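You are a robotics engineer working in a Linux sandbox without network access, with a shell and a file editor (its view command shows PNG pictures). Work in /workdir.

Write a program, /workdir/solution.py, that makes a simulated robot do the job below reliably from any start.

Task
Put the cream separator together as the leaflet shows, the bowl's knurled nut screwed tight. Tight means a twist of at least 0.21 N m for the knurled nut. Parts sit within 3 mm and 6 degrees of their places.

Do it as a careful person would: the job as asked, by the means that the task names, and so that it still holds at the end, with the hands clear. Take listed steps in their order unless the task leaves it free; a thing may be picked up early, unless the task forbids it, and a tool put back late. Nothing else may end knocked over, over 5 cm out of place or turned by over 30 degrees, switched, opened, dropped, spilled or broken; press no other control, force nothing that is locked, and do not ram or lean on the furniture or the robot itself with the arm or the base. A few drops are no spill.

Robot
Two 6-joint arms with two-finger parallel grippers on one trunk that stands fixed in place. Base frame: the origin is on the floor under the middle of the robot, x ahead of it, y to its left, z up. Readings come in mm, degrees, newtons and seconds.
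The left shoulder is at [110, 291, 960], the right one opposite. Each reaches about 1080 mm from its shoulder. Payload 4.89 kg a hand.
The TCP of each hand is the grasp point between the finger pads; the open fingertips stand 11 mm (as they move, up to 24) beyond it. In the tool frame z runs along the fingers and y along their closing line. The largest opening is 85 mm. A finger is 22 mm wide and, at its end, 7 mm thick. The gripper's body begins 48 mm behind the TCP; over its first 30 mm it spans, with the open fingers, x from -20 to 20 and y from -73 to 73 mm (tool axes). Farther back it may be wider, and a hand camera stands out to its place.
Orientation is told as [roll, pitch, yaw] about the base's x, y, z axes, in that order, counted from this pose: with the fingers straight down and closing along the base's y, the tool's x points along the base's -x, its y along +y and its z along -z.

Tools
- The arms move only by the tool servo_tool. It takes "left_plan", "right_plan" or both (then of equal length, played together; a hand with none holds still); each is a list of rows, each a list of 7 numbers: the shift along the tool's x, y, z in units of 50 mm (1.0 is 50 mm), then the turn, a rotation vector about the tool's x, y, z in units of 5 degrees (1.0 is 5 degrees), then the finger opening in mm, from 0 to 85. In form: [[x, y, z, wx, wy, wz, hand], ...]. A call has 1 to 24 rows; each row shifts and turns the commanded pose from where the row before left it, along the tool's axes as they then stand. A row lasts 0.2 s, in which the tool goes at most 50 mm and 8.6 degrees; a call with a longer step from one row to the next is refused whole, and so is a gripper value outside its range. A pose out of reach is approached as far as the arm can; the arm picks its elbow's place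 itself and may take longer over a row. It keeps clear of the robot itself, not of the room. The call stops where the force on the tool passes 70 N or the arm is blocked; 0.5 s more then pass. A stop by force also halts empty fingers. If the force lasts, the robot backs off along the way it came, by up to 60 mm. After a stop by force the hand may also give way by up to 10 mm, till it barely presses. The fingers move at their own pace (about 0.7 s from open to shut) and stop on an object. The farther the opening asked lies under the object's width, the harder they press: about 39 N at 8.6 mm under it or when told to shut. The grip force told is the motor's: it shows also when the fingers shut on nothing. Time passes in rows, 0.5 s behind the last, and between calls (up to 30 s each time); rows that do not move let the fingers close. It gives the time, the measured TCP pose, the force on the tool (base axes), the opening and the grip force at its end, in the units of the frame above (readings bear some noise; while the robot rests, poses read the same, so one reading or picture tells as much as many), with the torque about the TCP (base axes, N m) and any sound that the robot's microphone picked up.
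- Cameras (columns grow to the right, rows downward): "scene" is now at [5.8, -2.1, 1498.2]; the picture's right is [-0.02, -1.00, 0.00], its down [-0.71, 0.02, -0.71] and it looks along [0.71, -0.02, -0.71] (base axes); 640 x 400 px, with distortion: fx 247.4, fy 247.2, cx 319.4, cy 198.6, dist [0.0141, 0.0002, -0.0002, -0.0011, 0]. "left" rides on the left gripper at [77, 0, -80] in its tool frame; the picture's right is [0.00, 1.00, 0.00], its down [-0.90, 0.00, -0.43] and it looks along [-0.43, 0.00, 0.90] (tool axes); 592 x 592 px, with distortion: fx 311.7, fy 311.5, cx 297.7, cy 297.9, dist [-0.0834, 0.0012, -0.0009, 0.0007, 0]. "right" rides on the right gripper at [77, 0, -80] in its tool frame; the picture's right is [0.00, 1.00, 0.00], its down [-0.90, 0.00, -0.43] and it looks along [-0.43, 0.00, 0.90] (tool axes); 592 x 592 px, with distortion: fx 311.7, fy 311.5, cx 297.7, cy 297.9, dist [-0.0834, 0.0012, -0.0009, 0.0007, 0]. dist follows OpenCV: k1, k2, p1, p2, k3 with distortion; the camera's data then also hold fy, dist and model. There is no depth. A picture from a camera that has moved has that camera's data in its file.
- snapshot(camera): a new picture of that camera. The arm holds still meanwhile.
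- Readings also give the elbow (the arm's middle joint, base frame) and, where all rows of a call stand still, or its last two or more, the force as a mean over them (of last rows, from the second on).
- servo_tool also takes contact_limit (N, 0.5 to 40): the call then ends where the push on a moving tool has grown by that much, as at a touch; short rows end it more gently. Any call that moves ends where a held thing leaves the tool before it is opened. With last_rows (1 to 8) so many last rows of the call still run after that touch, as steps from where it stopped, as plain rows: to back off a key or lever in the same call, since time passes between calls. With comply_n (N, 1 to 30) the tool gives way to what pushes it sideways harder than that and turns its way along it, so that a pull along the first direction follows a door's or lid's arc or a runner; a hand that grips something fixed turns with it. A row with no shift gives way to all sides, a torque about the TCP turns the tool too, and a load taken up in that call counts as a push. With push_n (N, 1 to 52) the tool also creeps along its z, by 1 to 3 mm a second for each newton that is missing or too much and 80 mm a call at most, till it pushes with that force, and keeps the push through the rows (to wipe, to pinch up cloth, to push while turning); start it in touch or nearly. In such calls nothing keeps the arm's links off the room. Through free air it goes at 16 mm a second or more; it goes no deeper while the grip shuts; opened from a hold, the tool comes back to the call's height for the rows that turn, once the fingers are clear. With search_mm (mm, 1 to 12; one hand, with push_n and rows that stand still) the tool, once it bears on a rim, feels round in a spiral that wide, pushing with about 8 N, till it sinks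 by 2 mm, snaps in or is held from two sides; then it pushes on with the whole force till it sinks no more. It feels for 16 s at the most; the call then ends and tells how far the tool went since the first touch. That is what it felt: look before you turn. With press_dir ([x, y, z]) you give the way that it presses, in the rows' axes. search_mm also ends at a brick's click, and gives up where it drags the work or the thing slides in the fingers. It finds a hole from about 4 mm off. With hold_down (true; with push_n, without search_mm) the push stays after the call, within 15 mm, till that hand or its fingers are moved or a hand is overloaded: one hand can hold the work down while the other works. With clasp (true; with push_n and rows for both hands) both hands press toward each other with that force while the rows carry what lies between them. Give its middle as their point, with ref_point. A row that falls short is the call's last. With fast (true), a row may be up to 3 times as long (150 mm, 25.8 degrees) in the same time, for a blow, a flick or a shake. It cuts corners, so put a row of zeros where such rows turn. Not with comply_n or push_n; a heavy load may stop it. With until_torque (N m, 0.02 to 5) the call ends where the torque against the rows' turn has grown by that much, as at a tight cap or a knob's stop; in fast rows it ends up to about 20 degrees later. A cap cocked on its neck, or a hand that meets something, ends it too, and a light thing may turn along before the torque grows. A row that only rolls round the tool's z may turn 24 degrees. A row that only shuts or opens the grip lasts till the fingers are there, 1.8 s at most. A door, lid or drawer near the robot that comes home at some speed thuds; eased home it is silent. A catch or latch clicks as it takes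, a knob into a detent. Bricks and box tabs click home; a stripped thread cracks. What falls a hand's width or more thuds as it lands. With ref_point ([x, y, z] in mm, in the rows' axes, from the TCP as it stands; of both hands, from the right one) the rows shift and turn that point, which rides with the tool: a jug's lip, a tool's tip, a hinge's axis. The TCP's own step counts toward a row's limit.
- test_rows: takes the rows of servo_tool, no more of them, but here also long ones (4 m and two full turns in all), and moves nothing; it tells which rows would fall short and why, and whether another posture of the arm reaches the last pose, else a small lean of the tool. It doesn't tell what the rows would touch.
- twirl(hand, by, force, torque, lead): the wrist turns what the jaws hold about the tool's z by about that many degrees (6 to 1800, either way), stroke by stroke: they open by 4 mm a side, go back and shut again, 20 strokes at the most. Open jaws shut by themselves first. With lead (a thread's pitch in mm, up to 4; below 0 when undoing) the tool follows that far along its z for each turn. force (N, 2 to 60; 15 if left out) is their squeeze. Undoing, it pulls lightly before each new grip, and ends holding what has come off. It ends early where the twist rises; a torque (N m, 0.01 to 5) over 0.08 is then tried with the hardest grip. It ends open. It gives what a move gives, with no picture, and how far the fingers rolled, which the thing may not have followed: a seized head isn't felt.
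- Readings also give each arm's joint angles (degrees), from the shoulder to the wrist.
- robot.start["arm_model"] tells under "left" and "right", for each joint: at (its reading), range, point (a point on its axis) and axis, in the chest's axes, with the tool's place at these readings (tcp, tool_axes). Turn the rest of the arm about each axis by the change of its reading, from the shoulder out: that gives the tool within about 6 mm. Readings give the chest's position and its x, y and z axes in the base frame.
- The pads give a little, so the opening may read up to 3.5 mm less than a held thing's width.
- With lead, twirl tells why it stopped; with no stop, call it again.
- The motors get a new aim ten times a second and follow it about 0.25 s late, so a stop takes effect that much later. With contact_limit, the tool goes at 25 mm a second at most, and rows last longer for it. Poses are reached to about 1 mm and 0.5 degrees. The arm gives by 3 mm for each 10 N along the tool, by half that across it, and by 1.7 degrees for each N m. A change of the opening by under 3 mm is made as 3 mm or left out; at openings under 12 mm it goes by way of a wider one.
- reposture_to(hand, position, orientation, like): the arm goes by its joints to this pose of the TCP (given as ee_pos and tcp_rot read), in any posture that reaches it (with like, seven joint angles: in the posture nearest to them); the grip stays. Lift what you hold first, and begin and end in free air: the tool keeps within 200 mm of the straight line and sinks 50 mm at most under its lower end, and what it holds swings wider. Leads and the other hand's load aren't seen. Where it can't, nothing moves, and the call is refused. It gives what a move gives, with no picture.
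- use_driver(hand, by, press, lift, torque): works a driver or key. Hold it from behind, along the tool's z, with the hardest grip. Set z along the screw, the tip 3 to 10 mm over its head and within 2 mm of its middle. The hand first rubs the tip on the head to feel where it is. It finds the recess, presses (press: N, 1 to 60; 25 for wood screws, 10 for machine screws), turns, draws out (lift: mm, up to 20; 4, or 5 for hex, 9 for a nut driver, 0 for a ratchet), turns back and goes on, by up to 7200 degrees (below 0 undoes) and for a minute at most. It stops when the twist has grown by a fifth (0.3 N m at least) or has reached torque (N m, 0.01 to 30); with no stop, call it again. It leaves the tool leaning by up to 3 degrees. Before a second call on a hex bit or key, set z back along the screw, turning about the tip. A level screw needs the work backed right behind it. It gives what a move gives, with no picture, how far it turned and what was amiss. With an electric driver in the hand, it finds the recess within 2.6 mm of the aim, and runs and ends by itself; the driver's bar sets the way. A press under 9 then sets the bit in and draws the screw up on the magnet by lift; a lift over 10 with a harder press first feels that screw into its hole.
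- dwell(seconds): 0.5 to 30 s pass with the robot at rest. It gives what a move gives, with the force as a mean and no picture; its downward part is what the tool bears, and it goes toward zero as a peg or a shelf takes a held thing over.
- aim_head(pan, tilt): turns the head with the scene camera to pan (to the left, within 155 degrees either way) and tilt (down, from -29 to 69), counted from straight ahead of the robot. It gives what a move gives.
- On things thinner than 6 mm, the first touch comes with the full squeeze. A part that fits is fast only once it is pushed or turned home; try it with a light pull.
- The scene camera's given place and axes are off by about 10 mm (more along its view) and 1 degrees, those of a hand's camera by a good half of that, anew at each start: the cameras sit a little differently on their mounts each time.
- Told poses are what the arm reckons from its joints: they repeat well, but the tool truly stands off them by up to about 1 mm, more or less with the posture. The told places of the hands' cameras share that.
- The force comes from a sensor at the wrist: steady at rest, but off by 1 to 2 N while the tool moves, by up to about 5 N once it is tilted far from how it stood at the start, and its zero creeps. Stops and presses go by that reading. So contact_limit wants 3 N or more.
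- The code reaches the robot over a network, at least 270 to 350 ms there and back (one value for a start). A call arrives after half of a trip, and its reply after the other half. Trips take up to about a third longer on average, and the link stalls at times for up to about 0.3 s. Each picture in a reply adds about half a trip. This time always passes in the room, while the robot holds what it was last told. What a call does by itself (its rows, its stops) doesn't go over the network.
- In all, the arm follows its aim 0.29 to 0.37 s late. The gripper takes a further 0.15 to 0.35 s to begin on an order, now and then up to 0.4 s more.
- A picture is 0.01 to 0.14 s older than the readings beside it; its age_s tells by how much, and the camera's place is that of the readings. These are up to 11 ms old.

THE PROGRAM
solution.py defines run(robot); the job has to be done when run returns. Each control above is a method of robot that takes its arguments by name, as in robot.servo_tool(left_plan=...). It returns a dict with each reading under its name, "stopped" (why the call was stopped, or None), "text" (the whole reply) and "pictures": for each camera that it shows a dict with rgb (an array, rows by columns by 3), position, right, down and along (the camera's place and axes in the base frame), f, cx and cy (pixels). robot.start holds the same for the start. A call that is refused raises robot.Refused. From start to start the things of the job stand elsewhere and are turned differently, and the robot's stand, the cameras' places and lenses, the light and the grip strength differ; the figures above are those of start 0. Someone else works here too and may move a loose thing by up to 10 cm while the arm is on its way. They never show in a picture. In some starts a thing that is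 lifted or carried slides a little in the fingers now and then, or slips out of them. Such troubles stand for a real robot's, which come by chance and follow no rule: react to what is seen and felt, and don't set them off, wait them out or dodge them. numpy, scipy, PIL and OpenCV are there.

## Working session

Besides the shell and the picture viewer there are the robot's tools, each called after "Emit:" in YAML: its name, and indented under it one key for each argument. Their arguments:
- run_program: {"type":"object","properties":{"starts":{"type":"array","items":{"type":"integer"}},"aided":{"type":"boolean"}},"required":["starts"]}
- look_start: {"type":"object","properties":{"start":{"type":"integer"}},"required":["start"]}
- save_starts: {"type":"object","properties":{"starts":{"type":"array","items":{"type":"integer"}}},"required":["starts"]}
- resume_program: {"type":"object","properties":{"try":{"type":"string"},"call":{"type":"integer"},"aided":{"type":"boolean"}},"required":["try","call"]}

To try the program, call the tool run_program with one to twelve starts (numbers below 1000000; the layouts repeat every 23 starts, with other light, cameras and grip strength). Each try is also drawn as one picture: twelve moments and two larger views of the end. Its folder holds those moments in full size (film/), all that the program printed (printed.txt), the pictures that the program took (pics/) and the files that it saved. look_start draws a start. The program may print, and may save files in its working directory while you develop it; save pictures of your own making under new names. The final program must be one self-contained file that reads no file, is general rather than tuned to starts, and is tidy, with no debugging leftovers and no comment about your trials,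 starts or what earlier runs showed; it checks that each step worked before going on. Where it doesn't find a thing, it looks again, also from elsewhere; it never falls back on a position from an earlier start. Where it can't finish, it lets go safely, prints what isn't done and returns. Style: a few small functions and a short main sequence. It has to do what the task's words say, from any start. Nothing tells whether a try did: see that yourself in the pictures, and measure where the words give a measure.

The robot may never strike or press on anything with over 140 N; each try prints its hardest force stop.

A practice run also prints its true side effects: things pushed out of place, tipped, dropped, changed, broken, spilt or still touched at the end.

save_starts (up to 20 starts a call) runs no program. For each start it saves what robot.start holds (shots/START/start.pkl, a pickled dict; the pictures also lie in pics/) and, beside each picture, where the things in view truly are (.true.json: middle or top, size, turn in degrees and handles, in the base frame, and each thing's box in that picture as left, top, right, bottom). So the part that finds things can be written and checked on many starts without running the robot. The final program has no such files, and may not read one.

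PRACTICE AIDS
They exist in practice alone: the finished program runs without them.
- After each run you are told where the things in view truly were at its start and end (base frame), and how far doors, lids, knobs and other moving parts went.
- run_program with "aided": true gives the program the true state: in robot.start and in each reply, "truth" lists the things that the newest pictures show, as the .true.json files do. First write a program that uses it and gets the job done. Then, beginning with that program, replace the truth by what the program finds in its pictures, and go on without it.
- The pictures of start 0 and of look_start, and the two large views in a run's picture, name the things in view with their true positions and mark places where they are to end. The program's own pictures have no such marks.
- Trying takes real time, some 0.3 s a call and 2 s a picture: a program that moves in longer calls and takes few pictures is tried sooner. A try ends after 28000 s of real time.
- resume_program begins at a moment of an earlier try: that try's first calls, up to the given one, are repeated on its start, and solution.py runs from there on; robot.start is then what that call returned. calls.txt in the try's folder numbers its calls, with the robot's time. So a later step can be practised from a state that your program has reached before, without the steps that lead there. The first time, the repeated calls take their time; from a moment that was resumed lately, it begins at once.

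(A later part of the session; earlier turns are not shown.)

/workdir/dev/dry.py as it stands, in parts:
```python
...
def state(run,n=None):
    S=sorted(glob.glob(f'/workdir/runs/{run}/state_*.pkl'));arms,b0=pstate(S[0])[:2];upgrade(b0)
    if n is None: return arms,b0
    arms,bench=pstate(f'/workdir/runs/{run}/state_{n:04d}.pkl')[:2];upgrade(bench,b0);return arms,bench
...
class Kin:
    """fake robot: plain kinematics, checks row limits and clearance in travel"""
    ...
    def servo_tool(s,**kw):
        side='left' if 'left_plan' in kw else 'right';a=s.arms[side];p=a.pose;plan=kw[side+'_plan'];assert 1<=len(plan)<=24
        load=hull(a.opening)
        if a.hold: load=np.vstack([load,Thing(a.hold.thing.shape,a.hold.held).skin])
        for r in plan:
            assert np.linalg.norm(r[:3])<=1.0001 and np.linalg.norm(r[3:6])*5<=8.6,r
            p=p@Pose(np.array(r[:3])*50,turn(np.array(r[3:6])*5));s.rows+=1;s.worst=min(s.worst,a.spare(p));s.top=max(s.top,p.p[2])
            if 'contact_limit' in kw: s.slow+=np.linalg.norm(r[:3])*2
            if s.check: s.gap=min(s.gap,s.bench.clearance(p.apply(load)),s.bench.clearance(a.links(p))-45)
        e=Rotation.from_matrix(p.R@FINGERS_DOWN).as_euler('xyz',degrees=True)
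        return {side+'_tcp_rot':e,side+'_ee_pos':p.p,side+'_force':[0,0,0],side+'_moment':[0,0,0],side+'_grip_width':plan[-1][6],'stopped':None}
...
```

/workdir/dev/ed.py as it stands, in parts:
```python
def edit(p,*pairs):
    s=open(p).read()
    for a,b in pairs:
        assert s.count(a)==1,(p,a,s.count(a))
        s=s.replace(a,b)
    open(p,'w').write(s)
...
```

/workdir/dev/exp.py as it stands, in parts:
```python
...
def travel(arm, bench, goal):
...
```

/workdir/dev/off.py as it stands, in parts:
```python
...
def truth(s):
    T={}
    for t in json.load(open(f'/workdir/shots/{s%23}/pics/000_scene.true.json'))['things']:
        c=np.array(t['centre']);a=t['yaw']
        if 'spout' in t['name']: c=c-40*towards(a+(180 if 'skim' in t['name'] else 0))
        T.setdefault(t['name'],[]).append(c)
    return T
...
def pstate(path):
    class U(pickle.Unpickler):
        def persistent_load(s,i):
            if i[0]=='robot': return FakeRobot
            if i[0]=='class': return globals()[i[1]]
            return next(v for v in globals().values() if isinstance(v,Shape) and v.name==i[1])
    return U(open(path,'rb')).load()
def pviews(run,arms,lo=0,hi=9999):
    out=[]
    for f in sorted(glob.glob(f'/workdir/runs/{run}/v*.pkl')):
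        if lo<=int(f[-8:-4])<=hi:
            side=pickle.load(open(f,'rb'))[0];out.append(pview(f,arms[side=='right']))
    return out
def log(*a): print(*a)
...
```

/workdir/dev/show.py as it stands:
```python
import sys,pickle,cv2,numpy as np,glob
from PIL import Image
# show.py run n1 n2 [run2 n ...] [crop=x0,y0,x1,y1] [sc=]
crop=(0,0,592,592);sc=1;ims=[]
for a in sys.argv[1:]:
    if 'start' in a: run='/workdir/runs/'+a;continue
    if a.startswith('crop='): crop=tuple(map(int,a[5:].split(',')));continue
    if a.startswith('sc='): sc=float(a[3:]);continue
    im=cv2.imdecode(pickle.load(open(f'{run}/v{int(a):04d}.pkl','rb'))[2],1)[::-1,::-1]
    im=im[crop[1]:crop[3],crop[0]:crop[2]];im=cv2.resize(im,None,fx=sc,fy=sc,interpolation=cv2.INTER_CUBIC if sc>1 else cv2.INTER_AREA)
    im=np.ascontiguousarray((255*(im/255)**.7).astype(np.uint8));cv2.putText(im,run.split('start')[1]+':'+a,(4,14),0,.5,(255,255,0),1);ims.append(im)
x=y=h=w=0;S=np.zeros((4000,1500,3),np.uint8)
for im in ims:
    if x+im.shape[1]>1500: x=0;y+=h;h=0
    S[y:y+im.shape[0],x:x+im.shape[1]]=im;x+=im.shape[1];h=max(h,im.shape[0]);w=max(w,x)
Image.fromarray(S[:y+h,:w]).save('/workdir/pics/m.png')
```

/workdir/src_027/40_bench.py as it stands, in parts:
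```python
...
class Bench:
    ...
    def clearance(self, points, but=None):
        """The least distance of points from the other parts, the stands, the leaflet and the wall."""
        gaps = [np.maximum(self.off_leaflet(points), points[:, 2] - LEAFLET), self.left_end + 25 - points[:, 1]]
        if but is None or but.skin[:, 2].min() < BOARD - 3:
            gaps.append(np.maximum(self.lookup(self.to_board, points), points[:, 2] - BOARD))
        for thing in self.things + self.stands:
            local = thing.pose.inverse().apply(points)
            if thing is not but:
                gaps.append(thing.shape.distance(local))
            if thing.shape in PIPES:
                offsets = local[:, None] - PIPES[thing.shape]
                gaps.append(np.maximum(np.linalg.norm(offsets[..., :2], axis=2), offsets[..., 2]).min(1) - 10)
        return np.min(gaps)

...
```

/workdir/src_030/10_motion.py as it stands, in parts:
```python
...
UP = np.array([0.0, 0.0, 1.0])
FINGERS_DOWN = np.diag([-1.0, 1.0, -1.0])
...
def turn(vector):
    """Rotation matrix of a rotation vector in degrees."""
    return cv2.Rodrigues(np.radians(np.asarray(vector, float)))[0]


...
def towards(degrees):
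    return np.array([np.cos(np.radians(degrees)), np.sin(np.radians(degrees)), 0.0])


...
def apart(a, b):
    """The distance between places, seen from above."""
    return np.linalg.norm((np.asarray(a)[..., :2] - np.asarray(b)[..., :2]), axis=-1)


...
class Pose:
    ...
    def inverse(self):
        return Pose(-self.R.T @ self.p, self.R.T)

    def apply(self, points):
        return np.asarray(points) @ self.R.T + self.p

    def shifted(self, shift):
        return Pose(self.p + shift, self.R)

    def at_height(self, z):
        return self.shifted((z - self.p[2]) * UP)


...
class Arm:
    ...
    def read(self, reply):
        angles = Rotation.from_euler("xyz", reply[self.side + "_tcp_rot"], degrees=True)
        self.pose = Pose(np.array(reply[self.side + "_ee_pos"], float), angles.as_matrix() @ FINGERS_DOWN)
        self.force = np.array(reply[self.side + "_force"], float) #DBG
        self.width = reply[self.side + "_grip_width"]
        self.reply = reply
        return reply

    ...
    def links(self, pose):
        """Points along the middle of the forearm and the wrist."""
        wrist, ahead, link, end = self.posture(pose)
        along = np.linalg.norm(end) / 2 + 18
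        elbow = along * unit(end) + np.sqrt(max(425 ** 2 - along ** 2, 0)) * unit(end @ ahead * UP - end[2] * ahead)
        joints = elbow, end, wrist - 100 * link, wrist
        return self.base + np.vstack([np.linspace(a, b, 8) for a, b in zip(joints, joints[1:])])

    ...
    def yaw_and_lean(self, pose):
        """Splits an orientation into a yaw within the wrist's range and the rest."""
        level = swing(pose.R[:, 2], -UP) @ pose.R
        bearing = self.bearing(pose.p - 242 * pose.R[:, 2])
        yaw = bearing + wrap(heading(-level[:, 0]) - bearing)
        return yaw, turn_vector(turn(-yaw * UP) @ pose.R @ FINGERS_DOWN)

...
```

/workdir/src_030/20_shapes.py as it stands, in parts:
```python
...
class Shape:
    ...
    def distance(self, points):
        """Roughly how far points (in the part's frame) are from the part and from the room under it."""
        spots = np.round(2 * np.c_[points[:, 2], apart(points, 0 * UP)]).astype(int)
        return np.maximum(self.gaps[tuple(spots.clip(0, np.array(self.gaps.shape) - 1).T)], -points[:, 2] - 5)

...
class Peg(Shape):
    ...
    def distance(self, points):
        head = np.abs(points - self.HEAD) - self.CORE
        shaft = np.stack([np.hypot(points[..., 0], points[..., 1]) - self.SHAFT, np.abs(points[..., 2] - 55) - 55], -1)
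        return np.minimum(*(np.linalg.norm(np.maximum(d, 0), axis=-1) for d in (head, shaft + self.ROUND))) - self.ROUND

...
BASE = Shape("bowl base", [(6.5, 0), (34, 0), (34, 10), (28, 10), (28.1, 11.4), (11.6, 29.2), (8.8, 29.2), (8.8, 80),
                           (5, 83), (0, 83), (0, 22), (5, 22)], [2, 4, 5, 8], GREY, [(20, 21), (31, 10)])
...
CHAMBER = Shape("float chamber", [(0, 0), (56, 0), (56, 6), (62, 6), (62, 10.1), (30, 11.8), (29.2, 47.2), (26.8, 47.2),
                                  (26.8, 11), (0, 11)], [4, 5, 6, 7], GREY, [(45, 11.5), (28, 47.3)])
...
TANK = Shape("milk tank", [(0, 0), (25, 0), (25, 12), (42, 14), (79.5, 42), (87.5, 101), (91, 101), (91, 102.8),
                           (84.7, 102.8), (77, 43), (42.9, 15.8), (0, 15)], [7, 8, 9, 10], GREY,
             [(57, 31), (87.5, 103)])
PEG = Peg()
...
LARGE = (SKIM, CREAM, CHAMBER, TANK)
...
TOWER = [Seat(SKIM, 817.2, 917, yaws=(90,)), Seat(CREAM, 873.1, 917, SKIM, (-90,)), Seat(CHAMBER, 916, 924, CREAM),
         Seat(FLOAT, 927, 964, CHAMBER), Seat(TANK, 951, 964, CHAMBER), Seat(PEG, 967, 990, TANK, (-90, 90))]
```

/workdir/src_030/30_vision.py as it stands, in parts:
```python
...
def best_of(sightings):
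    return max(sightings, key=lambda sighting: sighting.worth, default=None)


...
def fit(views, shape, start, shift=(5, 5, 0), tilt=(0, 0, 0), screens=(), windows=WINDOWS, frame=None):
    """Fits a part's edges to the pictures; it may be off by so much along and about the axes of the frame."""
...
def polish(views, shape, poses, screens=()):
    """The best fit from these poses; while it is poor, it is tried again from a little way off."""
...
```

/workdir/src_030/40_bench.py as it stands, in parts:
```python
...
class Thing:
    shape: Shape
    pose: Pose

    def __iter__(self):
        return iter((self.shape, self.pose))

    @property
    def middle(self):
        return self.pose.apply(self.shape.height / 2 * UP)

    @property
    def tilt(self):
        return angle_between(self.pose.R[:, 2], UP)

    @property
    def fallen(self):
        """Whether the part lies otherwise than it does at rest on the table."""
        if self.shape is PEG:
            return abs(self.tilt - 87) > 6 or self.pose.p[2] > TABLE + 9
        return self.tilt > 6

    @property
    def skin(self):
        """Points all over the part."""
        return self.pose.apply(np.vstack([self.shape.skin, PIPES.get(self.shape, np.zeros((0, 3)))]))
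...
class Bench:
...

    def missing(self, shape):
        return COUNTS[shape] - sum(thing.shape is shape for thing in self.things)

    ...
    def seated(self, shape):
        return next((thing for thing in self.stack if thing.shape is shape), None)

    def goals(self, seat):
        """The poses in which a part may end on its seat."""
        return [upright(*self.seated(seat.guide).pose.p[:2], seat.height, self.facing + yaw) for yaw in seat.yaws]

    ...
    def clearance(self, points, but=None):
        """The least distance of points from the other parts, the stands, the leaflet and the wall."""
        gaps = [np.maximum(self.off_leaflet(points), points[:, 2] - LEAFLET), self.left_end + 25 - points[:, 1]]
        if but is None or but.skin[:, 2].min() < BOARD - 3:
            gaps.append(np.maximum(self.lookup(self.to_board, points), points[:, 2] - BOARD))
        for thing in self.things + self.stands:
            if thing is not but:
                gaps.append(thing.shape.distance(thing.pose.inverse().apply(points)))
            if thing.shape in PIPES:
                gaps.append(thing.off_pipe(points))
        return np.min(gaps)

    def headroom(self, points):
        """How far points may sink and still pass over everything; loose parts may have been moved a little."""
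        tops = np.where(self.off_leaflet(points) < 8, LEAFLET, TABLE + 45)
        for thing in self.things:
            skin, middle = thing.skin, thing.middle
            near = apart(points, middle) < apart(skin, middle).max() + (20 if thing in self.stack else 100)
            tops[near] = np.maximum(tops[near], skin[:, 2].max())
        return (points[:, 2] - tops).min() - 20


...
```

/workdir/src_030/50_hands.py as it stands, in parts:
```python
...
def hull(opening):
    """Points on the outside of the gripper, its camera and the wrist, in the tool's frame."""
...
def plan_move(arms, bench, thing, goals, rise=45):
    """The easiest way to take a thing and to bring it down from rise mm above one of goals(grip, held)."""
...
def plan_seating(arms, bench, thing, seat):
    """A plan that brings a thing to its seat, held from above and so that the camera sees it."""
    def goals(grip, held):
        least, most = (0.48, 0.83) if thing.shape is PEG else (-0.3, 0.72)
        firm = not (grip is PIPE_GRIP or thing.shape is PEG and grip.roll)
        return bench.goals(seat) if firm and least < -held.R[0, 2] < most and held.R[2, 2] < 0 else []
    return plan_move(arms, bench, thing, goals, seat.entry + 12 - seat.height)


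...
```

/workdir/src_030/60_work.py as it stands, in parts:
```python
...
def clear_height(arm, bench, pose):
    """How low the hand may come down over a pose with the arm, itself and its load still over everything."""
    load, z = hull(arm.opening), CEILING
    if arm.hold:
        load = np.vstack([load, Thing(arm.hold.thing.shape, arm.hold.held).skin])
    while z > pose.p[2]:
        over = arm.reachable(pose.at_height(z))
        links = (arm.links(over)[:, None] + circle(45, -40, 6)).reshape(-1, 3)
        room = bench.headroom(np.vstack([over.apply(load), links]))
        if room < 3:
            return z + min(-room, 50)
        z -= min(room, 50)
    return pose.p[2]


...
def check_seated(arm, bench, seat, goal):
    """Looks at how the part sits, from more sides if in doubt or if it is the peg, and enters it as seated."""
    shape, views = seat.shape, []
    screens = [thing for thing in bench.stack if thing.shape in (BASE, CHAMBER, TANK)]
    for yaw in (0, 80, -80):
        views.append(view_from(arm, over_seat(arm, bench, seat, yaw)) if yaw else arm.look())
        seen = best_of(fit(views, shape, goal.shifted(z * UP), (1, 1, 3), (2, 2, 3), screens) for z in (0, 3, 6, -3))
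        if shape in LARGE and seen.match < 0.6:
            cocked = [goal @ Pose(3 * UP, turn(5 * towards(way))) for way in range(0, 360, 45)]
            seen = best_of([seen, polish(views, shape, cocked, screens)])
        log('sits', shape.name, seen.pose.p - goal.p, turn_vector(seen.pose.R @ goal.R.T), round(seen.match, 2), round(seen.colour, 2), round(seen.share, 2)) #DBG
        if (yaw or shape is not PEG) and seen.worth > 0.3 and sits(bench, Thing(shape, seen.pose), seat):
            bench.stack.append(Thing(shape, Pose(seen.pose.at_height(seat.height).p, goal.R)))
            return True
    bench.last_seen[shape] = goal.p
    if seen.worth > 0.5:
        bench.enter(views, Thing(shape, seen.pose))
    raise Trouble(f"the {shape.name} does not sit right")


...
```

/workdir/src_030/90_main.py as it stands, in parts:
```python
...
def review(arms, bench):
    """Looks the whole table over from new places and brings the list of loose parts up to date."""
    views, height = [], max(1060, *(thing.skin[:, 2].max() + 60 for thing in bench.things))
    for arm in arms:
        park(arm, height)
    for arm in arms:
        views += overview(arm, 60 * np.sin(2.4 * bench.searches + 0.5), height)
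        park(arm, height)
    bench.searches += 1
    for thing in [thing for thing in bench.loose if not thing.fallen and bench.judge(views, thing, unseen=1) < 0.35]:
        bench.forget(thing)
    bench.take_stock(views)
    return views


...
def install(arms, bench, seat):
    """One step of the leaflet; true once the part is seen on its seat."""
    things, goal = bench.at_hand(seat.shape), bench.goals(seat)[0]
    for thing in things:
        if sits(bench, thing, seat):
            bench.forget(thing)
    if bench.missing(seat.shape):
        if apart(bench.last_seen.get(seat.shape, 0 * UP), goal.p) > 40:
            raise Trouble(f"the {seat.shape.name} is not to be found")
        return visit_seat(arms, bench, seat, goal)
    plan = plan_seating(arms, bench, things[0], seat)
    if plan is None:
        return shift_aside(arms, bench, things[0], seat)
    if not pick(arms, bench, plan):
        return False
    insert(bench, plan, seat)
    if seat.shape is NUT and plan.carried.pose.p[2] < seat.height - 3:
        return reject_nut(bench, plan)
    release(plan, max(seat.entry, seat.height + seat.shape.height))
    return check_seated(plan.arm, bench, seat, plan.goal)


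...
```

```bash
cd /workdir/dev; cat > t_hit.py <<'E'
from dry import *
arms,bench=state('030_start5',292)
arm=arms[1]
def P(p,r): return Pose(np.array(p),Rotation.from_euler('xyz',r,degrees=True).as_matrix()@FINGERS_DOWN)
def rep(arm,pose,tag):
    L=arm.links(pose);H=pose.apply(hull(85));tank=bench.seated(TANK)
    dl=TANK.distance(tank.pose.inverse().apply(L));dh=TANK.distance(tank.pose.inverse().apply(H))
    print(tag,pose.p,'links',dl.min().round(),dl.argmin(),L[dl.argmin()],'hull',dh.min().round(),hull(85)[dh.argmin()],'clear_h',round(clear_height(arm,bench,pose)))
for n,p,r in [(308,[806.2,-171.7,1142.6],[0.1,-15.1,-82.9]),(310,[887.5,-165.5,1115.0],[0.1,-14.6,17.0]),(312,[902.9,-181.5,929.0],[-0.6,-15.1,117.5]),(315,[751.8,-47.9,1104.2],[0,0.3,28.2])]: rep(arm,P(p,r),n)
a=P([887.5,-165.5,1115.0],[0.1,-14.6,17.0]);b=P([901,-182,922.8],[0.1,-14.9,117.2]);c=P([751.8,-47.9,1104.2],[0,0.3,28.2])
class K2(Kin):
    def servo_tool(s,**kw):
        side='left' if 'left_plan' in kw else 'right';a=s.arms[side];p=a.pose
        for r in kw[side+'_plan']:
            p=p@Pose(np.array(r[:3])*50,turn(np.array(r[3:6])*5));rep(a,p,round(a.yaw_and_lean(p)[0]))
        return Kin.servo_tool(s,**kw)
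K=K2(arms,bench);arm.robot=K;arm.opening=85.;arm.pose=a;print('down');travel(arm,bench,b);print('up');travel(arm,bench,c)
arms,bench=state('030_start19',258);print('19');rep(arms[0],P([858.0,85.6,1037.2],[-0.2,-19.8,-69.4]),264)
for z in range(1090,780,-30): rep(arms[0],P([858.0,85.6,z],[-0.2,-19.8,-69.4]),z)
E
python3 t_hit.py; python3 show.py 030_start5 309 311 314 316 sc=0.6; sed -n 308,316p ../runs/030_start5/calls.txt
```

```text
308 [ 806.2 -171.7 1142.6] links 100.0 17 [ 714.57 -128.77 1378.55] hull 82.0 [ 11.   -42.5   10.71] clear_h 1143
310 [ 887.5 -165.5 1115. ] links 112.0 18 [ 760.69 -192.75 1331.43] hull 66.0 [11.   49.5  10.71] clear_h 1115
312 [ 902.9 -181.5  929. ] links 121.0 0 [ 452.23 -398.71 1122.26] hull 86.0 [-11.    49.5   10.71] clear_h 929
315 [ 751.8  -47.9 1104.2] links 101.0 17 [ 671.62  -74.45 1346.64] hull 52.0 [-11.    49.5   10.71] clear_h 1104
down
17 [ 887.5 -165.5 1115. ] links 112.0 18 [ 760.69 -192.75 1331.43] hull 66.0 [11.   49.5  10.71] clear_h 1115
21 [ 887.98 -166.09 1115.  ] links 114.0 18 [ 762.28 -196.59 1331.64] hull 65.0 [11.   49.5  10.71] clear_h 1115
28 [ 888.95 -167.27 1108.14] links 119.0 18 [ 766.08 -204.01 1325.43] hull 60.0 [11.   49.5  10.71] clear_h 1108
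35 [ 889.91 -168.45 1094.41] links 124.0 17 [ 756.82 -212.49 1309.48] hull 52.0 [11.   49.5  10.71] clear_h 1094
42 [ 890.88 -169.62 1080.68] links 127.0 17 [ 762.11 -218.91 1297.24] hull 48.0 [11.   49.5  10.71] clear_h 1081
49 [ 891.84 -170.8  1066.95] links 131.0 17 [ 768.09 -224.76 1285.32] hull 47.0 [11.   49.5  10.71] clear_h 1067
56 [ 892.8  -171.98 1053.22] links 135.0 15 [ 760.66 -231.07 1271.42] hull 47.0 [-11.    50.17   4.04] clear_h 1053
64 [ 893.77 -173.16 1039.49] links 138.0 15 [ 767.8  -235.47 1260.43] hull 45.0 [-14.67  60.75 -33.2 ] clear_h 1039
71 [ 894.73 -174.34 1025.76] links 140.0 0 [ 395.62 -398.15 1219.82] hull 41.0 [-18.    69.25 -45.  ] clear_h 1026
78 [ 895.7  -175.52 1012.04] links 140.0 0 [ 403.03 -399.25 1210.05] hull 43.0 [-18.    69.25 -45.  ] clear_h 1012
85 [ 896.66 -176.7   998.31] links 140.0 0 [ 411.13 -399.97 1198.6 ] hull 49.0 [-18.    69.25 -45.  ] clear_h 998
92 [ 897.63 -177.87  984.58] links 140.0 0 [ 419.83 -400.28 1185.3 ] hull 57.0 [-18.    69.25 -45.  ] clear_h 985
99 [ 898.59 -179.05  970.85] links 140.0 0 [ 429.04 -400.17 1169.85] hull 66.0 [-18.    69.25 -45.  ] clear_h 971
106 [ 899.55 -180.23  957.12] links 139.0 0 [ 438.8  -399.62 1151.62] hull 74.0 [-11.    49.5   10.71] clear_h 957
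114 [ 900.52 -181.41  943.39] links 125.0 0 [ 449.33 -398.6  1129.08] hull 81.0 [-11.    49.5   10.71] clear_h 943
117 [ 901.   -182.    929.66] links 119.0 0 [ 453.27 -398.01 1119.63] hull 84.0 [-11.    49.5   10.71] clear_h 930
117 [ 901.   -182.    929.66] links 119.0 0 [ 453.27 -398.01 1119.63] hull 84.0 [-11.    49.5   10.71] clear_h 930
117 [ 901.   -182.    929.66] links 119.0 0 [ 453.27 -398.01 1119.63] hull 84.0 [-11.    49.5   10.71] clear_h 930
117 [ 901.  -182.   922.8] links 122.0 0 [ 451.86 -398.09 1123.06] hull 84.0 [-11.    49.5   10.71] clear_h 923
117 [ 901.  -182.   922.8] links 122.0 0 [ 451.86 -398.09 1123.06] hull 84.0 [-11.    49.5   10.71] clear_h 923
up
117 [ 901.  -182.   922.8] links 122.0 0 [ 451.86 -398.09 1123.06] hull 84.0 [-11.    49.5   10.71] clear_h 923
114 [ 895.26 -176.84  929.78] links 136.0 0 [ 440.76 -395.95 1147.28] hull 74.0 [-11.    49.5   10.71] clear_h 930
114 [ 895.26 -176.84  953.46] links 132.0 0 [ 444.43 -395.72 1139.58] hull 74.0 [-11.    49.5   10.71] clear_h 953
107 [ 883.78 -166.53  953.46] links 136.0 15 [ 800.61 -226.95 1194.28] hull 54.0 [-11.    49.5   10.71] clear_h 953
100 [ 872.31 -156.21  957.68] links 127.0 15 [ 781.92 -215.26 1196.24] hull 32.0 [-18.    69.25 -45.  ] clear_h 958
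100 [ 872.31 -156.21  978.44] links 127.0 15 [ 781.92 -215.26 1216.99] hull 32.0 [-18.    69.25 -45.  ] clear_h 978
100 [ 872.31 -156.21 1019.94] links 127.0 15 [ 781.92 -215.26 1258.5 ] hull 34.0 [-11.    49.5   10.71] clear_h 1020
100 [ 864.7  -158.68 1061.45] links 127.0 15 [ 774.29 -217.52 1300.04] hull 32.0 [-11.    49.5   10.71] clear_h 1061
100 [ 857.09 -161.15 1082.2 ] links 128.0 15 [ 766.67 -219.78 1320.84] hull 37.0 [-11.    49.5   10.71] clear_h 1082
93 [ 860.83 -145.9  1082.2 ] links 118.0 15 [ 764.38 -202.79 1318.9 ] hull 25.0 [-11.    49.5   10.71] clear_h 1082
86 [ 849.35 -135.58 1086.15] links 110.0 17 [ 762.22 -187.76 1321.94] hull 23.0 [ 0.   49.5  10.71] clear_h 1086
80 [ 837.88 -125.27 1086.15] links 107.0 18 [ 761.21 -171.67 1322.02] hull 20.0 [11.   42.5  10.71] clear_h 1086
73 [ 826.4  -114.95 1086.15] links 103.0 19 [ 761.35 -154.69 1322.83] hull 25.0 [11.   42.5  10.71] clear_h 1086
66 [ 814.92 -104.63 1086.15] links 100.0 19 [ 748.67 -139.9  1323.21] hull 39.0 [11.   42.5  10.71] clear_h 1086
59 [ 803.45  -94.32 1086.15] links 100.0 17 [ 709.45 -131.68 1322.11] hull 30.0 [  0.   -42.5   10.71] clear_h 1086
52 [ 791.97  -84.   1086.15] links 101.0 17 [ 699.32 -117.95 1323.16] hull 22.0 [ 11.   -42.5   10.71] clear_h 1086
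45 [ 780.49  -73.69 1086.15] links 101.0 15 [ 676.53 -108.52 1323.94] hull 22.0 [ 11.   -46.    10.71] clear_h 1086
38 [ 769.02  -63.37 1086.15] links 101.0 15 [ 668.54  -96.15 1325.72] hull 24.0 [-11.   -49.5   10.71] clear_h 1086
32 [ 757.54  -53.06 1097.22] links 101.0 15 [ 661.38  -84.5  1338.74] hull 42.0 [-11.   -49.5   10.71] clear_h 1097
28 [ 751.8  -47.9 1104.2] links 101.0 17 [ 671.62  -74.45 1346.64] hull 52.0 [-11.    49.5   10.71] clear_h 1104
28 [ 751.8  -47.9 1104.2] links 101.0 17 [ 671.62  -74.45 1346.64] hull 52.0 [-11.    49.5   10.71] clear_h 1104
19
264 [ 858.    85.6 1037.2] links 130.0 19 [ 774.35  171.42 1255.07] hull 0.0 [-11.   -46.    10.71] clear_h 1087
1090 [ 858.    85.6 1090. ] links 130.0 19 [ 774.35  171.42 1307.87] hull 24.0 [ 11.   -49.5   10.71] clear_h 1090
1060 [ 858.    85.6 1060. ] links 130.0 19 [ 774.35  171.42 1277.87] hull 0.0 [  0.   -49.5   10.71] clear_h 1087
1030 [ 858.    85.6 1030. ] links 130.0 19 [ 774.35  171.42 1247.87] hull 0.0 [-11.   -46.    10.71] clear_h 1087
1000 [ 858.    85.6 1000. ] links 130.0 19 [ 774.35  171.42 1217.87] hull 0.0 [-11.   -46.    10.71] clear_h 1087
970 [858.   85.6 970. ] links 130.0 19 [ 774.35  171.42 1187.87] hull 0.0 [-11.   -46.    10.71] clear_h 1087
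940 [858.   85.6 940. ] links 130.0 19 [ 774.35  171.42 1157.87] hull 0.0 [-11.   -50.83  -2.63] clear_h 1087
910 [858.   85.6 910. ] links 110.0 18 [ 760.45  173.62 1125.41] hull 0.0 [-14.67 -60.75 -33.2 ] clear_h 1087
880 [858.   85.6 880. ] links 92.0 18 [ 760.45  173.62 1095.41] hull 0.0 [-19.33 -72.17 -63.  ] clear_h 1087
850 [858.   85.6 850. ] links 86.0 19 [ 774.35  171.42 1067.87] hull 2.0 [-30.   -49.88 -90.67] clear_h 1087
820 [858.   85.6 820. ] links 83.0 19 [ 774.35  171.42 1037.87] hull 14.0 [ -35.7  -38.4 -113. ] clear_h 1087
790 [858.   85.6 790. ] links 83.0 19 [ 774.35  171.42 1007.87] hull 17.0 [ -37.1  -39.2 -139. ] clear_h 1087
308 858.6 s servo_tool
309 859.1 s snapshot
310 863.8 s servo_tool
311 864.2 s snapshot
312 869.1 s servo_tool
313 870.7 s servo_tool
314 871.1 s snapshot
315 877.4 s servo_tool
316 877.8 s snapshot
```

View /workdir/pics/m.png

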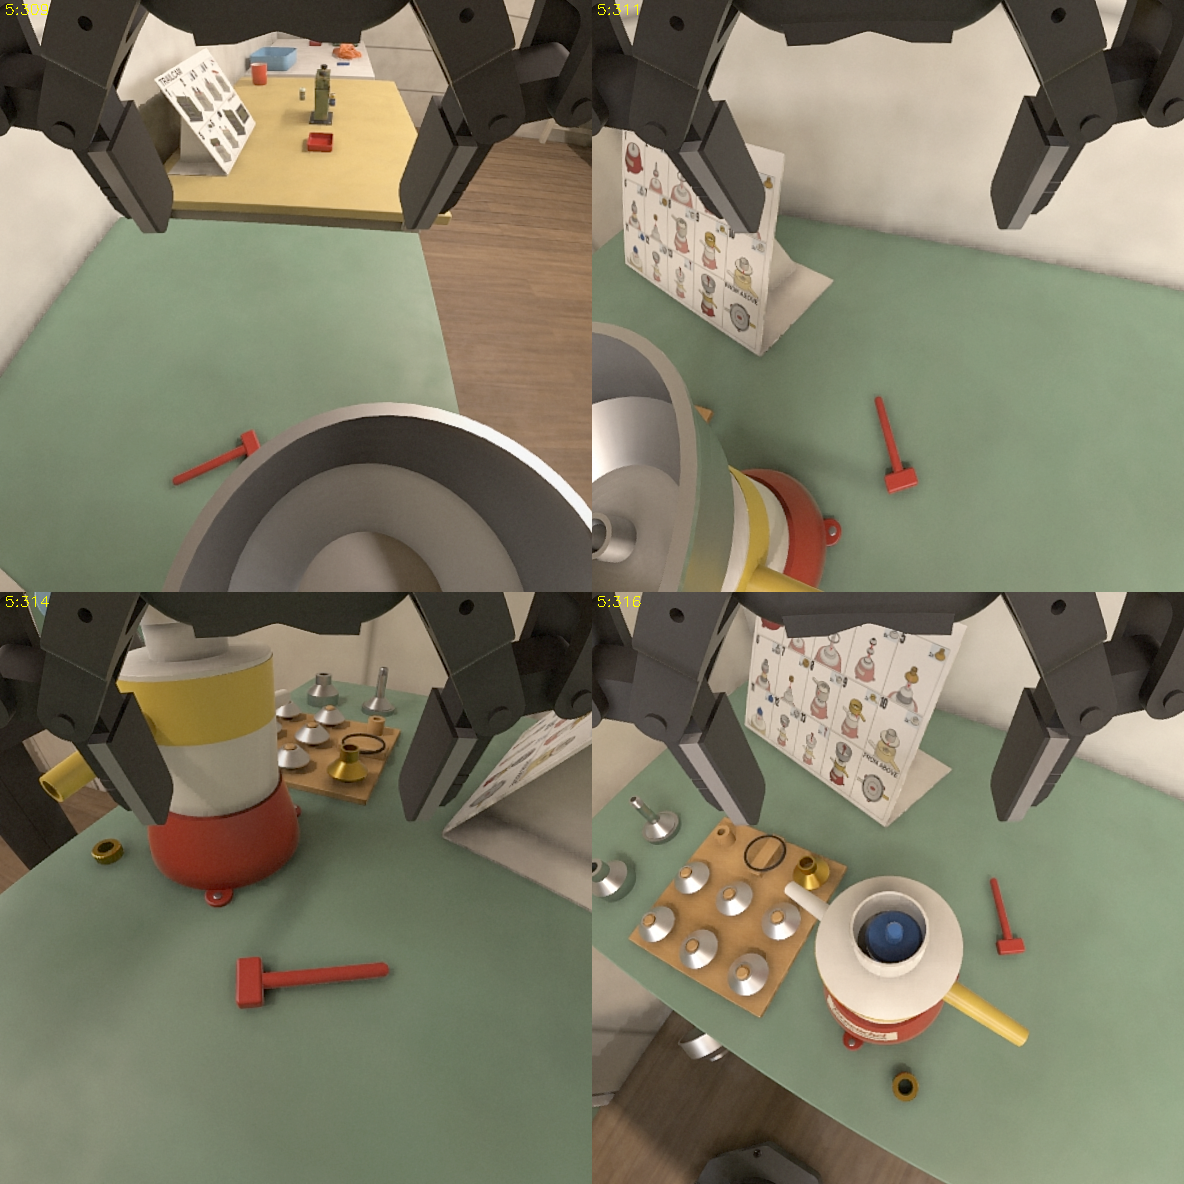

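```bash
cd /workdir/dev; python3 - <<'E'
from ed import edit
edit('../src/40_bench.py',("""    def missing(self, shape):
""","""    @property
    def obstacles(self):
        \"\"\"The known things, and the missing ones that may be on the tower.\"\"\"
        lost = [seat for seat in TOWER if self.missing(seat.shape) and self.seen_on_tower(seat.shape)]
        return self.things + [Thing(seat.shape, self.housing.pose.at_height(seat.height + 10)) for seat in lost]

    def seen_on_tower(self, shape):
        return shape in self.last_seen and apart(self.last_seen[shape], self.housing.pose.p) < 50

    def missing(self, shape):
"""),("""            if thing is not but:
                gaps.append(thing.shape.distance(thing.pose.inverse().apply(points)))
""","""            local = thing.pose.inverse().apply(points)
            if thing.shape is TANK and thing in self.stack:
                local[:, 2] = local[:, 2].clip(0)
            if thing is not but:
                gaps.append(thing.shape.distance(local))
"""),("    def headroom(self, points):","    def headroom(self, points, things):"),
("""        for thing in self.things:
            skin, middle = thing.skin, thing.middle""","""        for thing in things:
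            skin, middle = thing.skin, thing.middle"""))
edit('../src/60_work.py',("room = bench.headroom(np.vstack([over.apply(load), links]))","room = bench.headroom(np.vstack([over.apply(load), links]), bench.things if arm.hold else bench.obstacles)"),
("""        if shape in LARGE and seen.match < 0.6:
            cocked = [goal @ Pose(3 * UP, turn(5 * towards(way))) for way in range(0, 360, 45)]
            seen = best_of([seen, polish(views, shape, cocked, screens)])
""","""        if shape in LARGE and seen.match < 0.8:
            cocked = polish(views, shape, [goal @ Pose(3 * UP, turn(5 * towards(a))) for a in range(0, 360, 45)], screens)
            seen = cocked if cocked.match > seen.match + 0.08 else seen
"""))
edit('../src/90_main.py',("+ 60 for thing in bench.things))","+ 60 for thing in bench.obstacles))"),
("        if apart(bench.last_seen.get(seat.shape, 0 * UP), goal.p) > 40:\n","        if not bench.seen_on_tower(seat.shape):\n"))
edit('../src/50_hands.py',("""    return plan_move(arms, bench, thing, goals, seat.entry + 12 - seat.height)
""","""
    if thing.fallen and thing.shape in LARGE:
        return None
    return plan_move(arms, bench, thing, goals, seat.entry + 12 - seat.height)
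"""),("so that the camera sees it.\"\"\"","so that the camera sees it; a large one must stand.\"\"\""))
E
python3 lint.py
cat > t_sit.py <<'E'
exec(open('/workdir/dev/off.py').read())
from multiprocessing import Pool
def cases(run):
    L=open(f'/workdir/runs/{run}/log.txt').read().split('\n');out=[];st=None
    for i,l in enumerate(L):
        m=re.match(r'=== .* state at call (\d+)',l)
        if m: st=int(m[1])
        m=re.match(r'sits (\D*?) \[',l);k=re.match(r'  #(\d+) snap',L[i-1])
        if m and k and st and m[1] in [s.name for s in LARGE] and not L[i-3].startswith('sits'): out.append((run,int(k[1]),st,m[1]))
    return out
def one(c):
    run,n,st,name=c
    arms,bench,_=pstate(f'/workdir/runs/{run}/state_{st:04d}.pkl');seat=next(s for s in TOWER if s.shape.name==name);shape=seat.shape
    views=pviews(run,arms,n,n);t0=time.time()
    while bench.seated(shape): bench.stack.pop()
    if not bench.seated(seat.guide): return None
    goal=bench.goals(seat)[0];screens=[t for t in bench.stack if t.shape in (BASE,CHAMBER,TANK)]
    seen=best_of(fit(views,shape,goal.shifted(z*UP),(1,1,3),(2,2,3),screens) for z in (0,3,6,-3))
    if seen.match>=0.8: return None
    c=polish(views,shape,[goal@Pose(3*UP,turn(5*towards(a))) for a in range(0,360,45)],screens)
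    T=None
    try:
        for l in open(f'/workdir/runs/{run}/truth.txt'):
            k,t=json.loads(l)
            if k==n: T=[x[2] for x in t if x[0]==name]
    except Exception: pass
    return f"{run} {n} {name[:12]:12} {seen.match:.2f} t{Thing(shape,seen.pose).tilt:.1f} -> {c.match:.2f} t{Thing(shape,c.pose).tilt:.1f} {'COCKED' if c.match>seen.match+.08 and Thing(shape,c.pose).tilt>2.2 else ''} true {T} {time.time()-t0:.0f}s"
C=sum([cases(os.path.basename(r)) for r in sorted(glob.glob('/workdir/runs/030_*')+glob.glob('/workdir/runs/025_*')+glob.glob('/workdir/runs/027_*'))],[]);print(len(C))
with Pool(2) as p:
    for o in p.imap(one,C):
        if o: print(o,flush=True)
E
python3 t_sit.py
```

```text
unused globals {'AllRound', 'run'}
unused methods set() unused attrs set()
long [1358, 1731] lines 2071
big [('hunt', 24), ('survey', 24), ('screw_nut', 25), ('__init__', 23)]
148
025_start23 356 cream spout  0.77 t0.0 -> 0.57 t1.3  true [0] 1s
025_start24 351 cream spout  0.80 t0.1 -> 0.79 t0.2  true [0] 0s
025_start25 366 cream spout  0.78 t0.1 -> 0.80 t0.1  true [0] 1s
025_start27 356 cream spout  0.78 t0.3 -> 0.59 t1.3  true [0] 1s
027_start1 241 milk tank    0.32 t1.1 -> 0.91 t6.0 COCKED true [6] 1s
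027_start6 620 milk tank    0.39 t1.4 -> 0.87 t6.1 COCKED true [6] 1s
030_start13 108 skim milk sp 0.46 t1.3 -> 0.92 t0.1  true [0] 1s
030_start16 148 skim milk sp 0.59 t2.2 -> 0.94 t0.1  true [0] 0s
030_start16 272 float chambe 0.43 t4.1 -> 0.64 t7.9 COCKED true [8] 1s
030_start16 361 cream spout  0.35 t0.3 -> 0.74 t7.8 COCKED true [8] 1s
030_start19 285 milk tank    0.38 t3.1 -> 0.82 t0.1  true [0] 3s
030_start19 308 float chambe 0.34 t2.1 -> 0.51 t2.3 COCKED true [0] 1s
030_start3 311 milk tank    0.44 t1.4 -> 0.72 t0.4  true [0] 1s
030_start3 334 float chambe 0.41 t2.2 -> 0.95 t0.2  true [0] 1s
030_start3 385 cream spout  0.45 t1.9 -> 0.84 t0.1  true [0] 0s
030_start5 109 skim milk sp 0.51 t1.7 -> 0.96 t0.1  true [0] 1s
030_start5 138 cream spout  0.77 t0.3 -> 0.66 t0.4  true [0] 1s
030_start5 184 cream spout  0.79 t0.2 -> 0.78 t0.2  true [0] 0s
030_start5 316 milk tank    0.09 t1.0 -> 0.12 t10.0  true [58] 2s
030_start5 389 float chambe 0.52 t2.2 -> 0.71 t0.2  true [0] 1s
030_start8 215 float chambe 0.59 t1.5 -> 0.61 t1.6  true [5] 1s
030_start8 250 float chambe 0.60 t1.8 -> 0.60 t1.5  true [5] 1s
030_start8 289 milk tank    0.27 t1.4 -> 0.79 t6.3 COCKED true [6] 1s
030_start8 316 float chambe 0.34 t0.3 -> 0.88 t6.4 COCKED true [6] 1s
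030_start8 418 cream spout  0.31 t1.1 -> 0.78 t6.2 COCKED true [6] 0s
```

```bash
cd /workdir/dev; python3 - <<'E'
from ed import edit
edit('../src/60_work.py',("""            cocked = polish(views, shape, [goal @ Pose(3 * UP, turn(5 * towards(a))) for a in range(0, 360, 45)], screens)
""","""            starts = [goal @ Pose(3 * UP, turn(5 * towards(way))) for way in range(0, 360, 45)]
            cocked = polish(views, shape, starts, screens)
"""),("""        if (yaw or shape is not PEG) and seen.worth > 0.3 and sits""","""        doubt = not yaw and (shape is PEG or shape in LARGE and seen.match < 0.7)
        if not doubt and seen.worth > 0.3 and sits"""))
edit('../src/50_hands.py',('"""A plan that brings a thing to its seat, held from above and so that the camera sees it; a large one must stand."""','"""A plan that brings a thing to its seat, held from above and in the camera\'s sight; a large one must stand."""'))
E
python3 lint.py; cd ..; for s in 3 8 16; do echo "== $s"; grep -E "^(sits|=== |MISHAP|TRUE|put |plan |located|FOUND|nudge|DROP|draw|spot)" runs/030_start$s/log.txt | sed -E 's/([0-9]\.[0-9])[0-9]+/\1/g' | cut -c1-170 | tail -n 28; done; grep -E "^(MISHAP|TRUE|plan |located|FOUND|nudge|DROP)" runs/030_start0/log.txt | head -20 | cut -c1-170
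```

```text
unused globals {'AllRound', 'run'}
unused methods set() unused attrs set()
long [] lines 2073
big [('hunt', 24), ('survey', 24), ('screw_nut', 25), ('__init__', 23)]
== 3
put milk tank [799.3  -50.7  953.8] over seat 2.7 short -4 [-2.2  0.6 -2.5]
put milk tank [803.0 -56.5 954.8] over seat -4.3 short -4 [-3.1  0.1 -2.5]
sits milk tank [ 4.4 -2.4  0.2] [-0.0 -0.0  1.5 ] 0.8 1.0 0.8
sits milk tank [ 4.   -2.5  0.4] [ 0.0 -0.0  0.2] 0.8 1.0 0.8
sits milk tank [ 3.9 -2.6  0.8] [ 0.2  0.2 -1.9] 0.6 1.0 0.8
MISHAP the milk tank does not sit right
plan milk tank right 0 8.0 [13.2  0.1  0.  ] -> -1.0e-14 [13. -0. -0.] [ 880. -320.  740.] 0 cost 1 7.5
spot milk tank [803.7 -52.9 951.8] [ 0.0 -0.0  0.  ] 0.8 1.0 0.9
sits float chamber [ 2.8 -3.3 -0.9] [-1.8  3.7  0.2] 0.6 0.9 1.0
sits float chamber [ 3.7 -3.0 -0.0] [-0.0  0.1  2.7] 0.8 1.0 1.0
sits float chamber [ 3.7 -3.2  0.2] [-0.0  0.1 -0.6] 0.8 1.0 1.0
MISHAP the float chamber does not sit right
plan float chamber right 0 -20.7 [-0.0  0.0 -0.  ] -> 1.0e-14 [-0. -0. -0.] [ 720. -440.  740.] 0 cost 3 59.2
spot float chamber [803.7 -53.6 916.2] [ 0.2 -0.2  0.  ] 0.8 1.0 1.0
plan float right 0 29.9 [0. 0. 0.] -> 10.0 [0. 0. 0.] [ 680. -240.  740.] 0 cost 1 12.8
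spot float [798.6 -50.4 927.  ] [-0.7 -0.1  0.  ] 0.0 0.0 1.0
FOUND float [] cpu 3
TRUE [([719.0, -441.0, 767.0], 0, -71.0)]
=== found state at call 382
sits cream spout [ 2.0 -2.8  0.1] [-0.0  0.0  5.2] 0.8 1.0 0.9
sits cream spout [ 1.7 -2.8  0.5] [ 0.0  0.2 -0.3] 0.8 0.9 0.9
sits cream spout [ 1.9 -3.0  0.6] [-0.0  0.0 -4.7] 0.7 0.9 0.9
MISHAP the cream spout does not sit right
FOUND float [] cpu 3
TRUE [([719.0, -441.0, 767.0], 0, -71.0)]
=== found state at call 414
plan cream spout right 0 -99.9 [-0.0 -0.0 -0.  ] -> 20.0 [-0.  0. -0.] [ 720. -240.  740.] 0 cost 9 4.8
spot cream spout [802.7 -52.7 873.7] [ 0.3 -0.0  0.  ] 0.8 1.0 0.8
== 8
plan milk tank right 6 18.1 [-9.4 -5.1  0.  ] -> 59.9 [-13.  -0.   0.] [ 880. -360.  740.] 0 cost 14 7.5
FOUND milk tank [([877.4, -361.5, 791.4], 0)] cpu 4
TRUE [([877.0, -361.0, 791.0], 0, -107.0)]
=== found state at call 314
sits float chamber [-0.3  4.0  1.5] [ 4.6 -4.1   7.2] 0.6 1.0 1.0
sits float chamber [-1.2  3.6   3.1] [ 5.0 -3.6 -1.7] 0.8 1.0 1.0
sits float chamber [-1.2  3.5  3.3] [ 4.9 -3.7   0.7] 0.8 1.0 1.0
MISHAP the float chamber does not sit right
plan float right 0 39.9 [  0. -12.   0.] -> -1.5e-14 [ -0. -12.  -0.] [ 720. -320.  740.] 0 cost 34 12.8
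spot float [747.1 -95.4 927.  ] [-4.0  2.2  0.  ] 0.4 1.0 0.6
MISHAP the fingers met something on the way to the float
located float [747.1 -97.0 955.  ] 164 [742.7 -97.8 970.3] 0.4 0.3 1.0
located float [ 794.1 -103.2  930.7] 88 [778.9 -98.3 930.0] 0.2 0.0 1.0
located float [748.0 -97.0 954.2] 173 [747.0 -95.5 970.1] 0.3 0.3 1.0
FOUND float [] cpu 36
TRUE [([744.0, -98.0, 946.0], 6, -29.0)]
=== found state at call 374
plan float chamber right 6 60.6 [-0.7  3.8 -0.  ] -> -10.0 [ 0. 10. -0.] [ 720. -520.  740.] 0 cost 4 59.2
FOUND float chamber [([719.1, -520.0, 763.6], 0)] cpu 3
TRUE [([719.0, -520.0, 763.0], 0, -10.0)]
=== found state at call 392
FOUND float [] cpu 3
TRUE [([718.0, -516.0, 767.0], 0, -99.0)]
=== found state at call 414
sits cream spout [2.4 7.   3.6] [ 4.9 -3.7 -0.2] 0.8 1.0 0.9
sits cream spout [2.4 7.0 3.6] [ 4.9 -3.7  1.1] 0.8 0.9 0.9
sits cream spout [2.4 7.1 3.5] [ 5.   -3.8   1.2] 0.8 0.9 0.9
MISHAP the cream spout does not sit right
== 16
MISHAP the float chamber does not sit right
plan float right 0 69.9 [-0. -6. -0.] -> 50.0 [-0. -6. -0.] [680. 200. 740.] 0 cost 29 12.8
spot float [801.2 -51.9 927.  ] [ 1.6  -1.7  0.  ] 0.3 1.0 0.7
located float [827.6 -51.8 946.4] 92 [811.7 -49.8  946.8] 0.2 0.2 1.0
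located float [805.1 -45.1  958.9] 137 [794.4 -42.8 970.6] 0.2 0.3 1.0
FOUND float [] cpu 27
TRUE [([800.0, -55.0, 946.0], 8, -99.0)]
=== found state at call 310
plan float chamber right 8 99.3 [-1.4   2.0 -0.  ] -> -3.3e-15 [-0. 10.  0.] [ 840. -400.  740.] 0 cost 7 59.2
FOUND float chamber [([840.1, -399.8, 763.6], 0)] cpu 3
TRUE [([840.0, -399.0, 763.0], 0, 118.0)]
=== found state at call 328
located float [ 865.1 -414.5  781.8] 106 [ 850.2 -410.5  786.1] 0.2 0.1 1.0
FOUND float [] cpu 11
TRUE [([836.0, -399.0, 767.0], 0, 162.0)]
=== found state at call 359
sits cream spout [-1.4  9.0  4.2] [ 8.0 -0.0 -1.9] 0.8 1.0 0.9
sits cream spout [-1.3   9.2  4.  ] [ 8.2 -0.8 10.5] 0.7 0.9 0.9
sits cream spout [-1.2  9.2   4.1] [ 8.3 -0.2 -0.4] 0.7 0.9 0.9
MISHAP the cream spout does not sit right
located float [ 867.8 -421.7  767.0] 75 [ 857.2 -410.5  763.0] 0.2 0.0 0.9
FOUND float [] cpu 10
TRUE [([836.0, -399.0, 767.0], 0, 162.0)]
=== found state at call 397
plan cream spout right 8 31.6 [ 6.9 -4.6  0.  ] -> -75.0 [ 0. -0.  0.] [ 720. -520.  740.] 0 cost 12 4.8
FOUND cream spout [([720.5, -518.3, 765.0], 0)] cpu 2
TRUE [([701.0, -483.0, 765.0], 0, 118.0)]
=== found state at call 416
plan tap peg right 89 -1.6776015522853243 [-12.  -0.   0.] -> 90.00000196475034 [-12.   0.  -0.] [ 800.   -210.01  746.06] 89 cost 27 11.5
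plan skim milk spout left 0 -52.91202967423688 [0. 0. 0.] -> 130.01997726127112 [0. 0. 0.] [750.07  -0.34 817.2 ] 0 cost 11 4.5
plan cream spout right 0 -0.39785110545533264 [  0. -18.   0.] -> 90.01997726127117 [  0. -18.   0.] [749.7  -1.  873.1] 0 cost 23 4.8
DROP cream spout 0.93 [757.86  -6.62 945.83]
MISHAP the hand lost its load or did not get through
located cream spout [1208.28 -311.88  801.45] 90 [1184.12 -318.29  801.55] 0.78 0.78 0.84
FOUND cream spout [([1208.3, -311.9, 801.4], 90)] cpu 22
TRUE [([1217.0, -347.0, 787.0], 90, -75.0)]
MISHAP there is no way to take the cream spout
located cream spout [1207.7  -311.84  801.68] 89 [1183.58 -318.4   801.43] 0.68 0.85 0.79
FOUND cream spout [([1207.7, -311.8, 801.7], 89)] cpu 18
TRUE [([1217.0, -347.0, 787.0], 90, -75.0)]
MISHAP there is no way to take the cream spout
located cream spout [1208.58 -311.69  801.57] 90 [1184.41 -318.08  801.66] 0.76 0.81 0.8
FOUND cream spout [([1208.6, -311.7, 801.6], 90)] cpu 17
TRUE [([1217.0, -347.0, 787.0], 90, -75.0)]
MISHAP there is no way to take the cream spout
located cream spout [1208.12 -311.72  801.52] 90 [1183.97 -318.17  801.66] 0.75 0.83 0.83
FOUND cream spout [([1208.1, -311.7, 801.5], 90)] cpu 17
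TRUE [([1217.0, -347.0, 787.0], 90, -75.0)]
```

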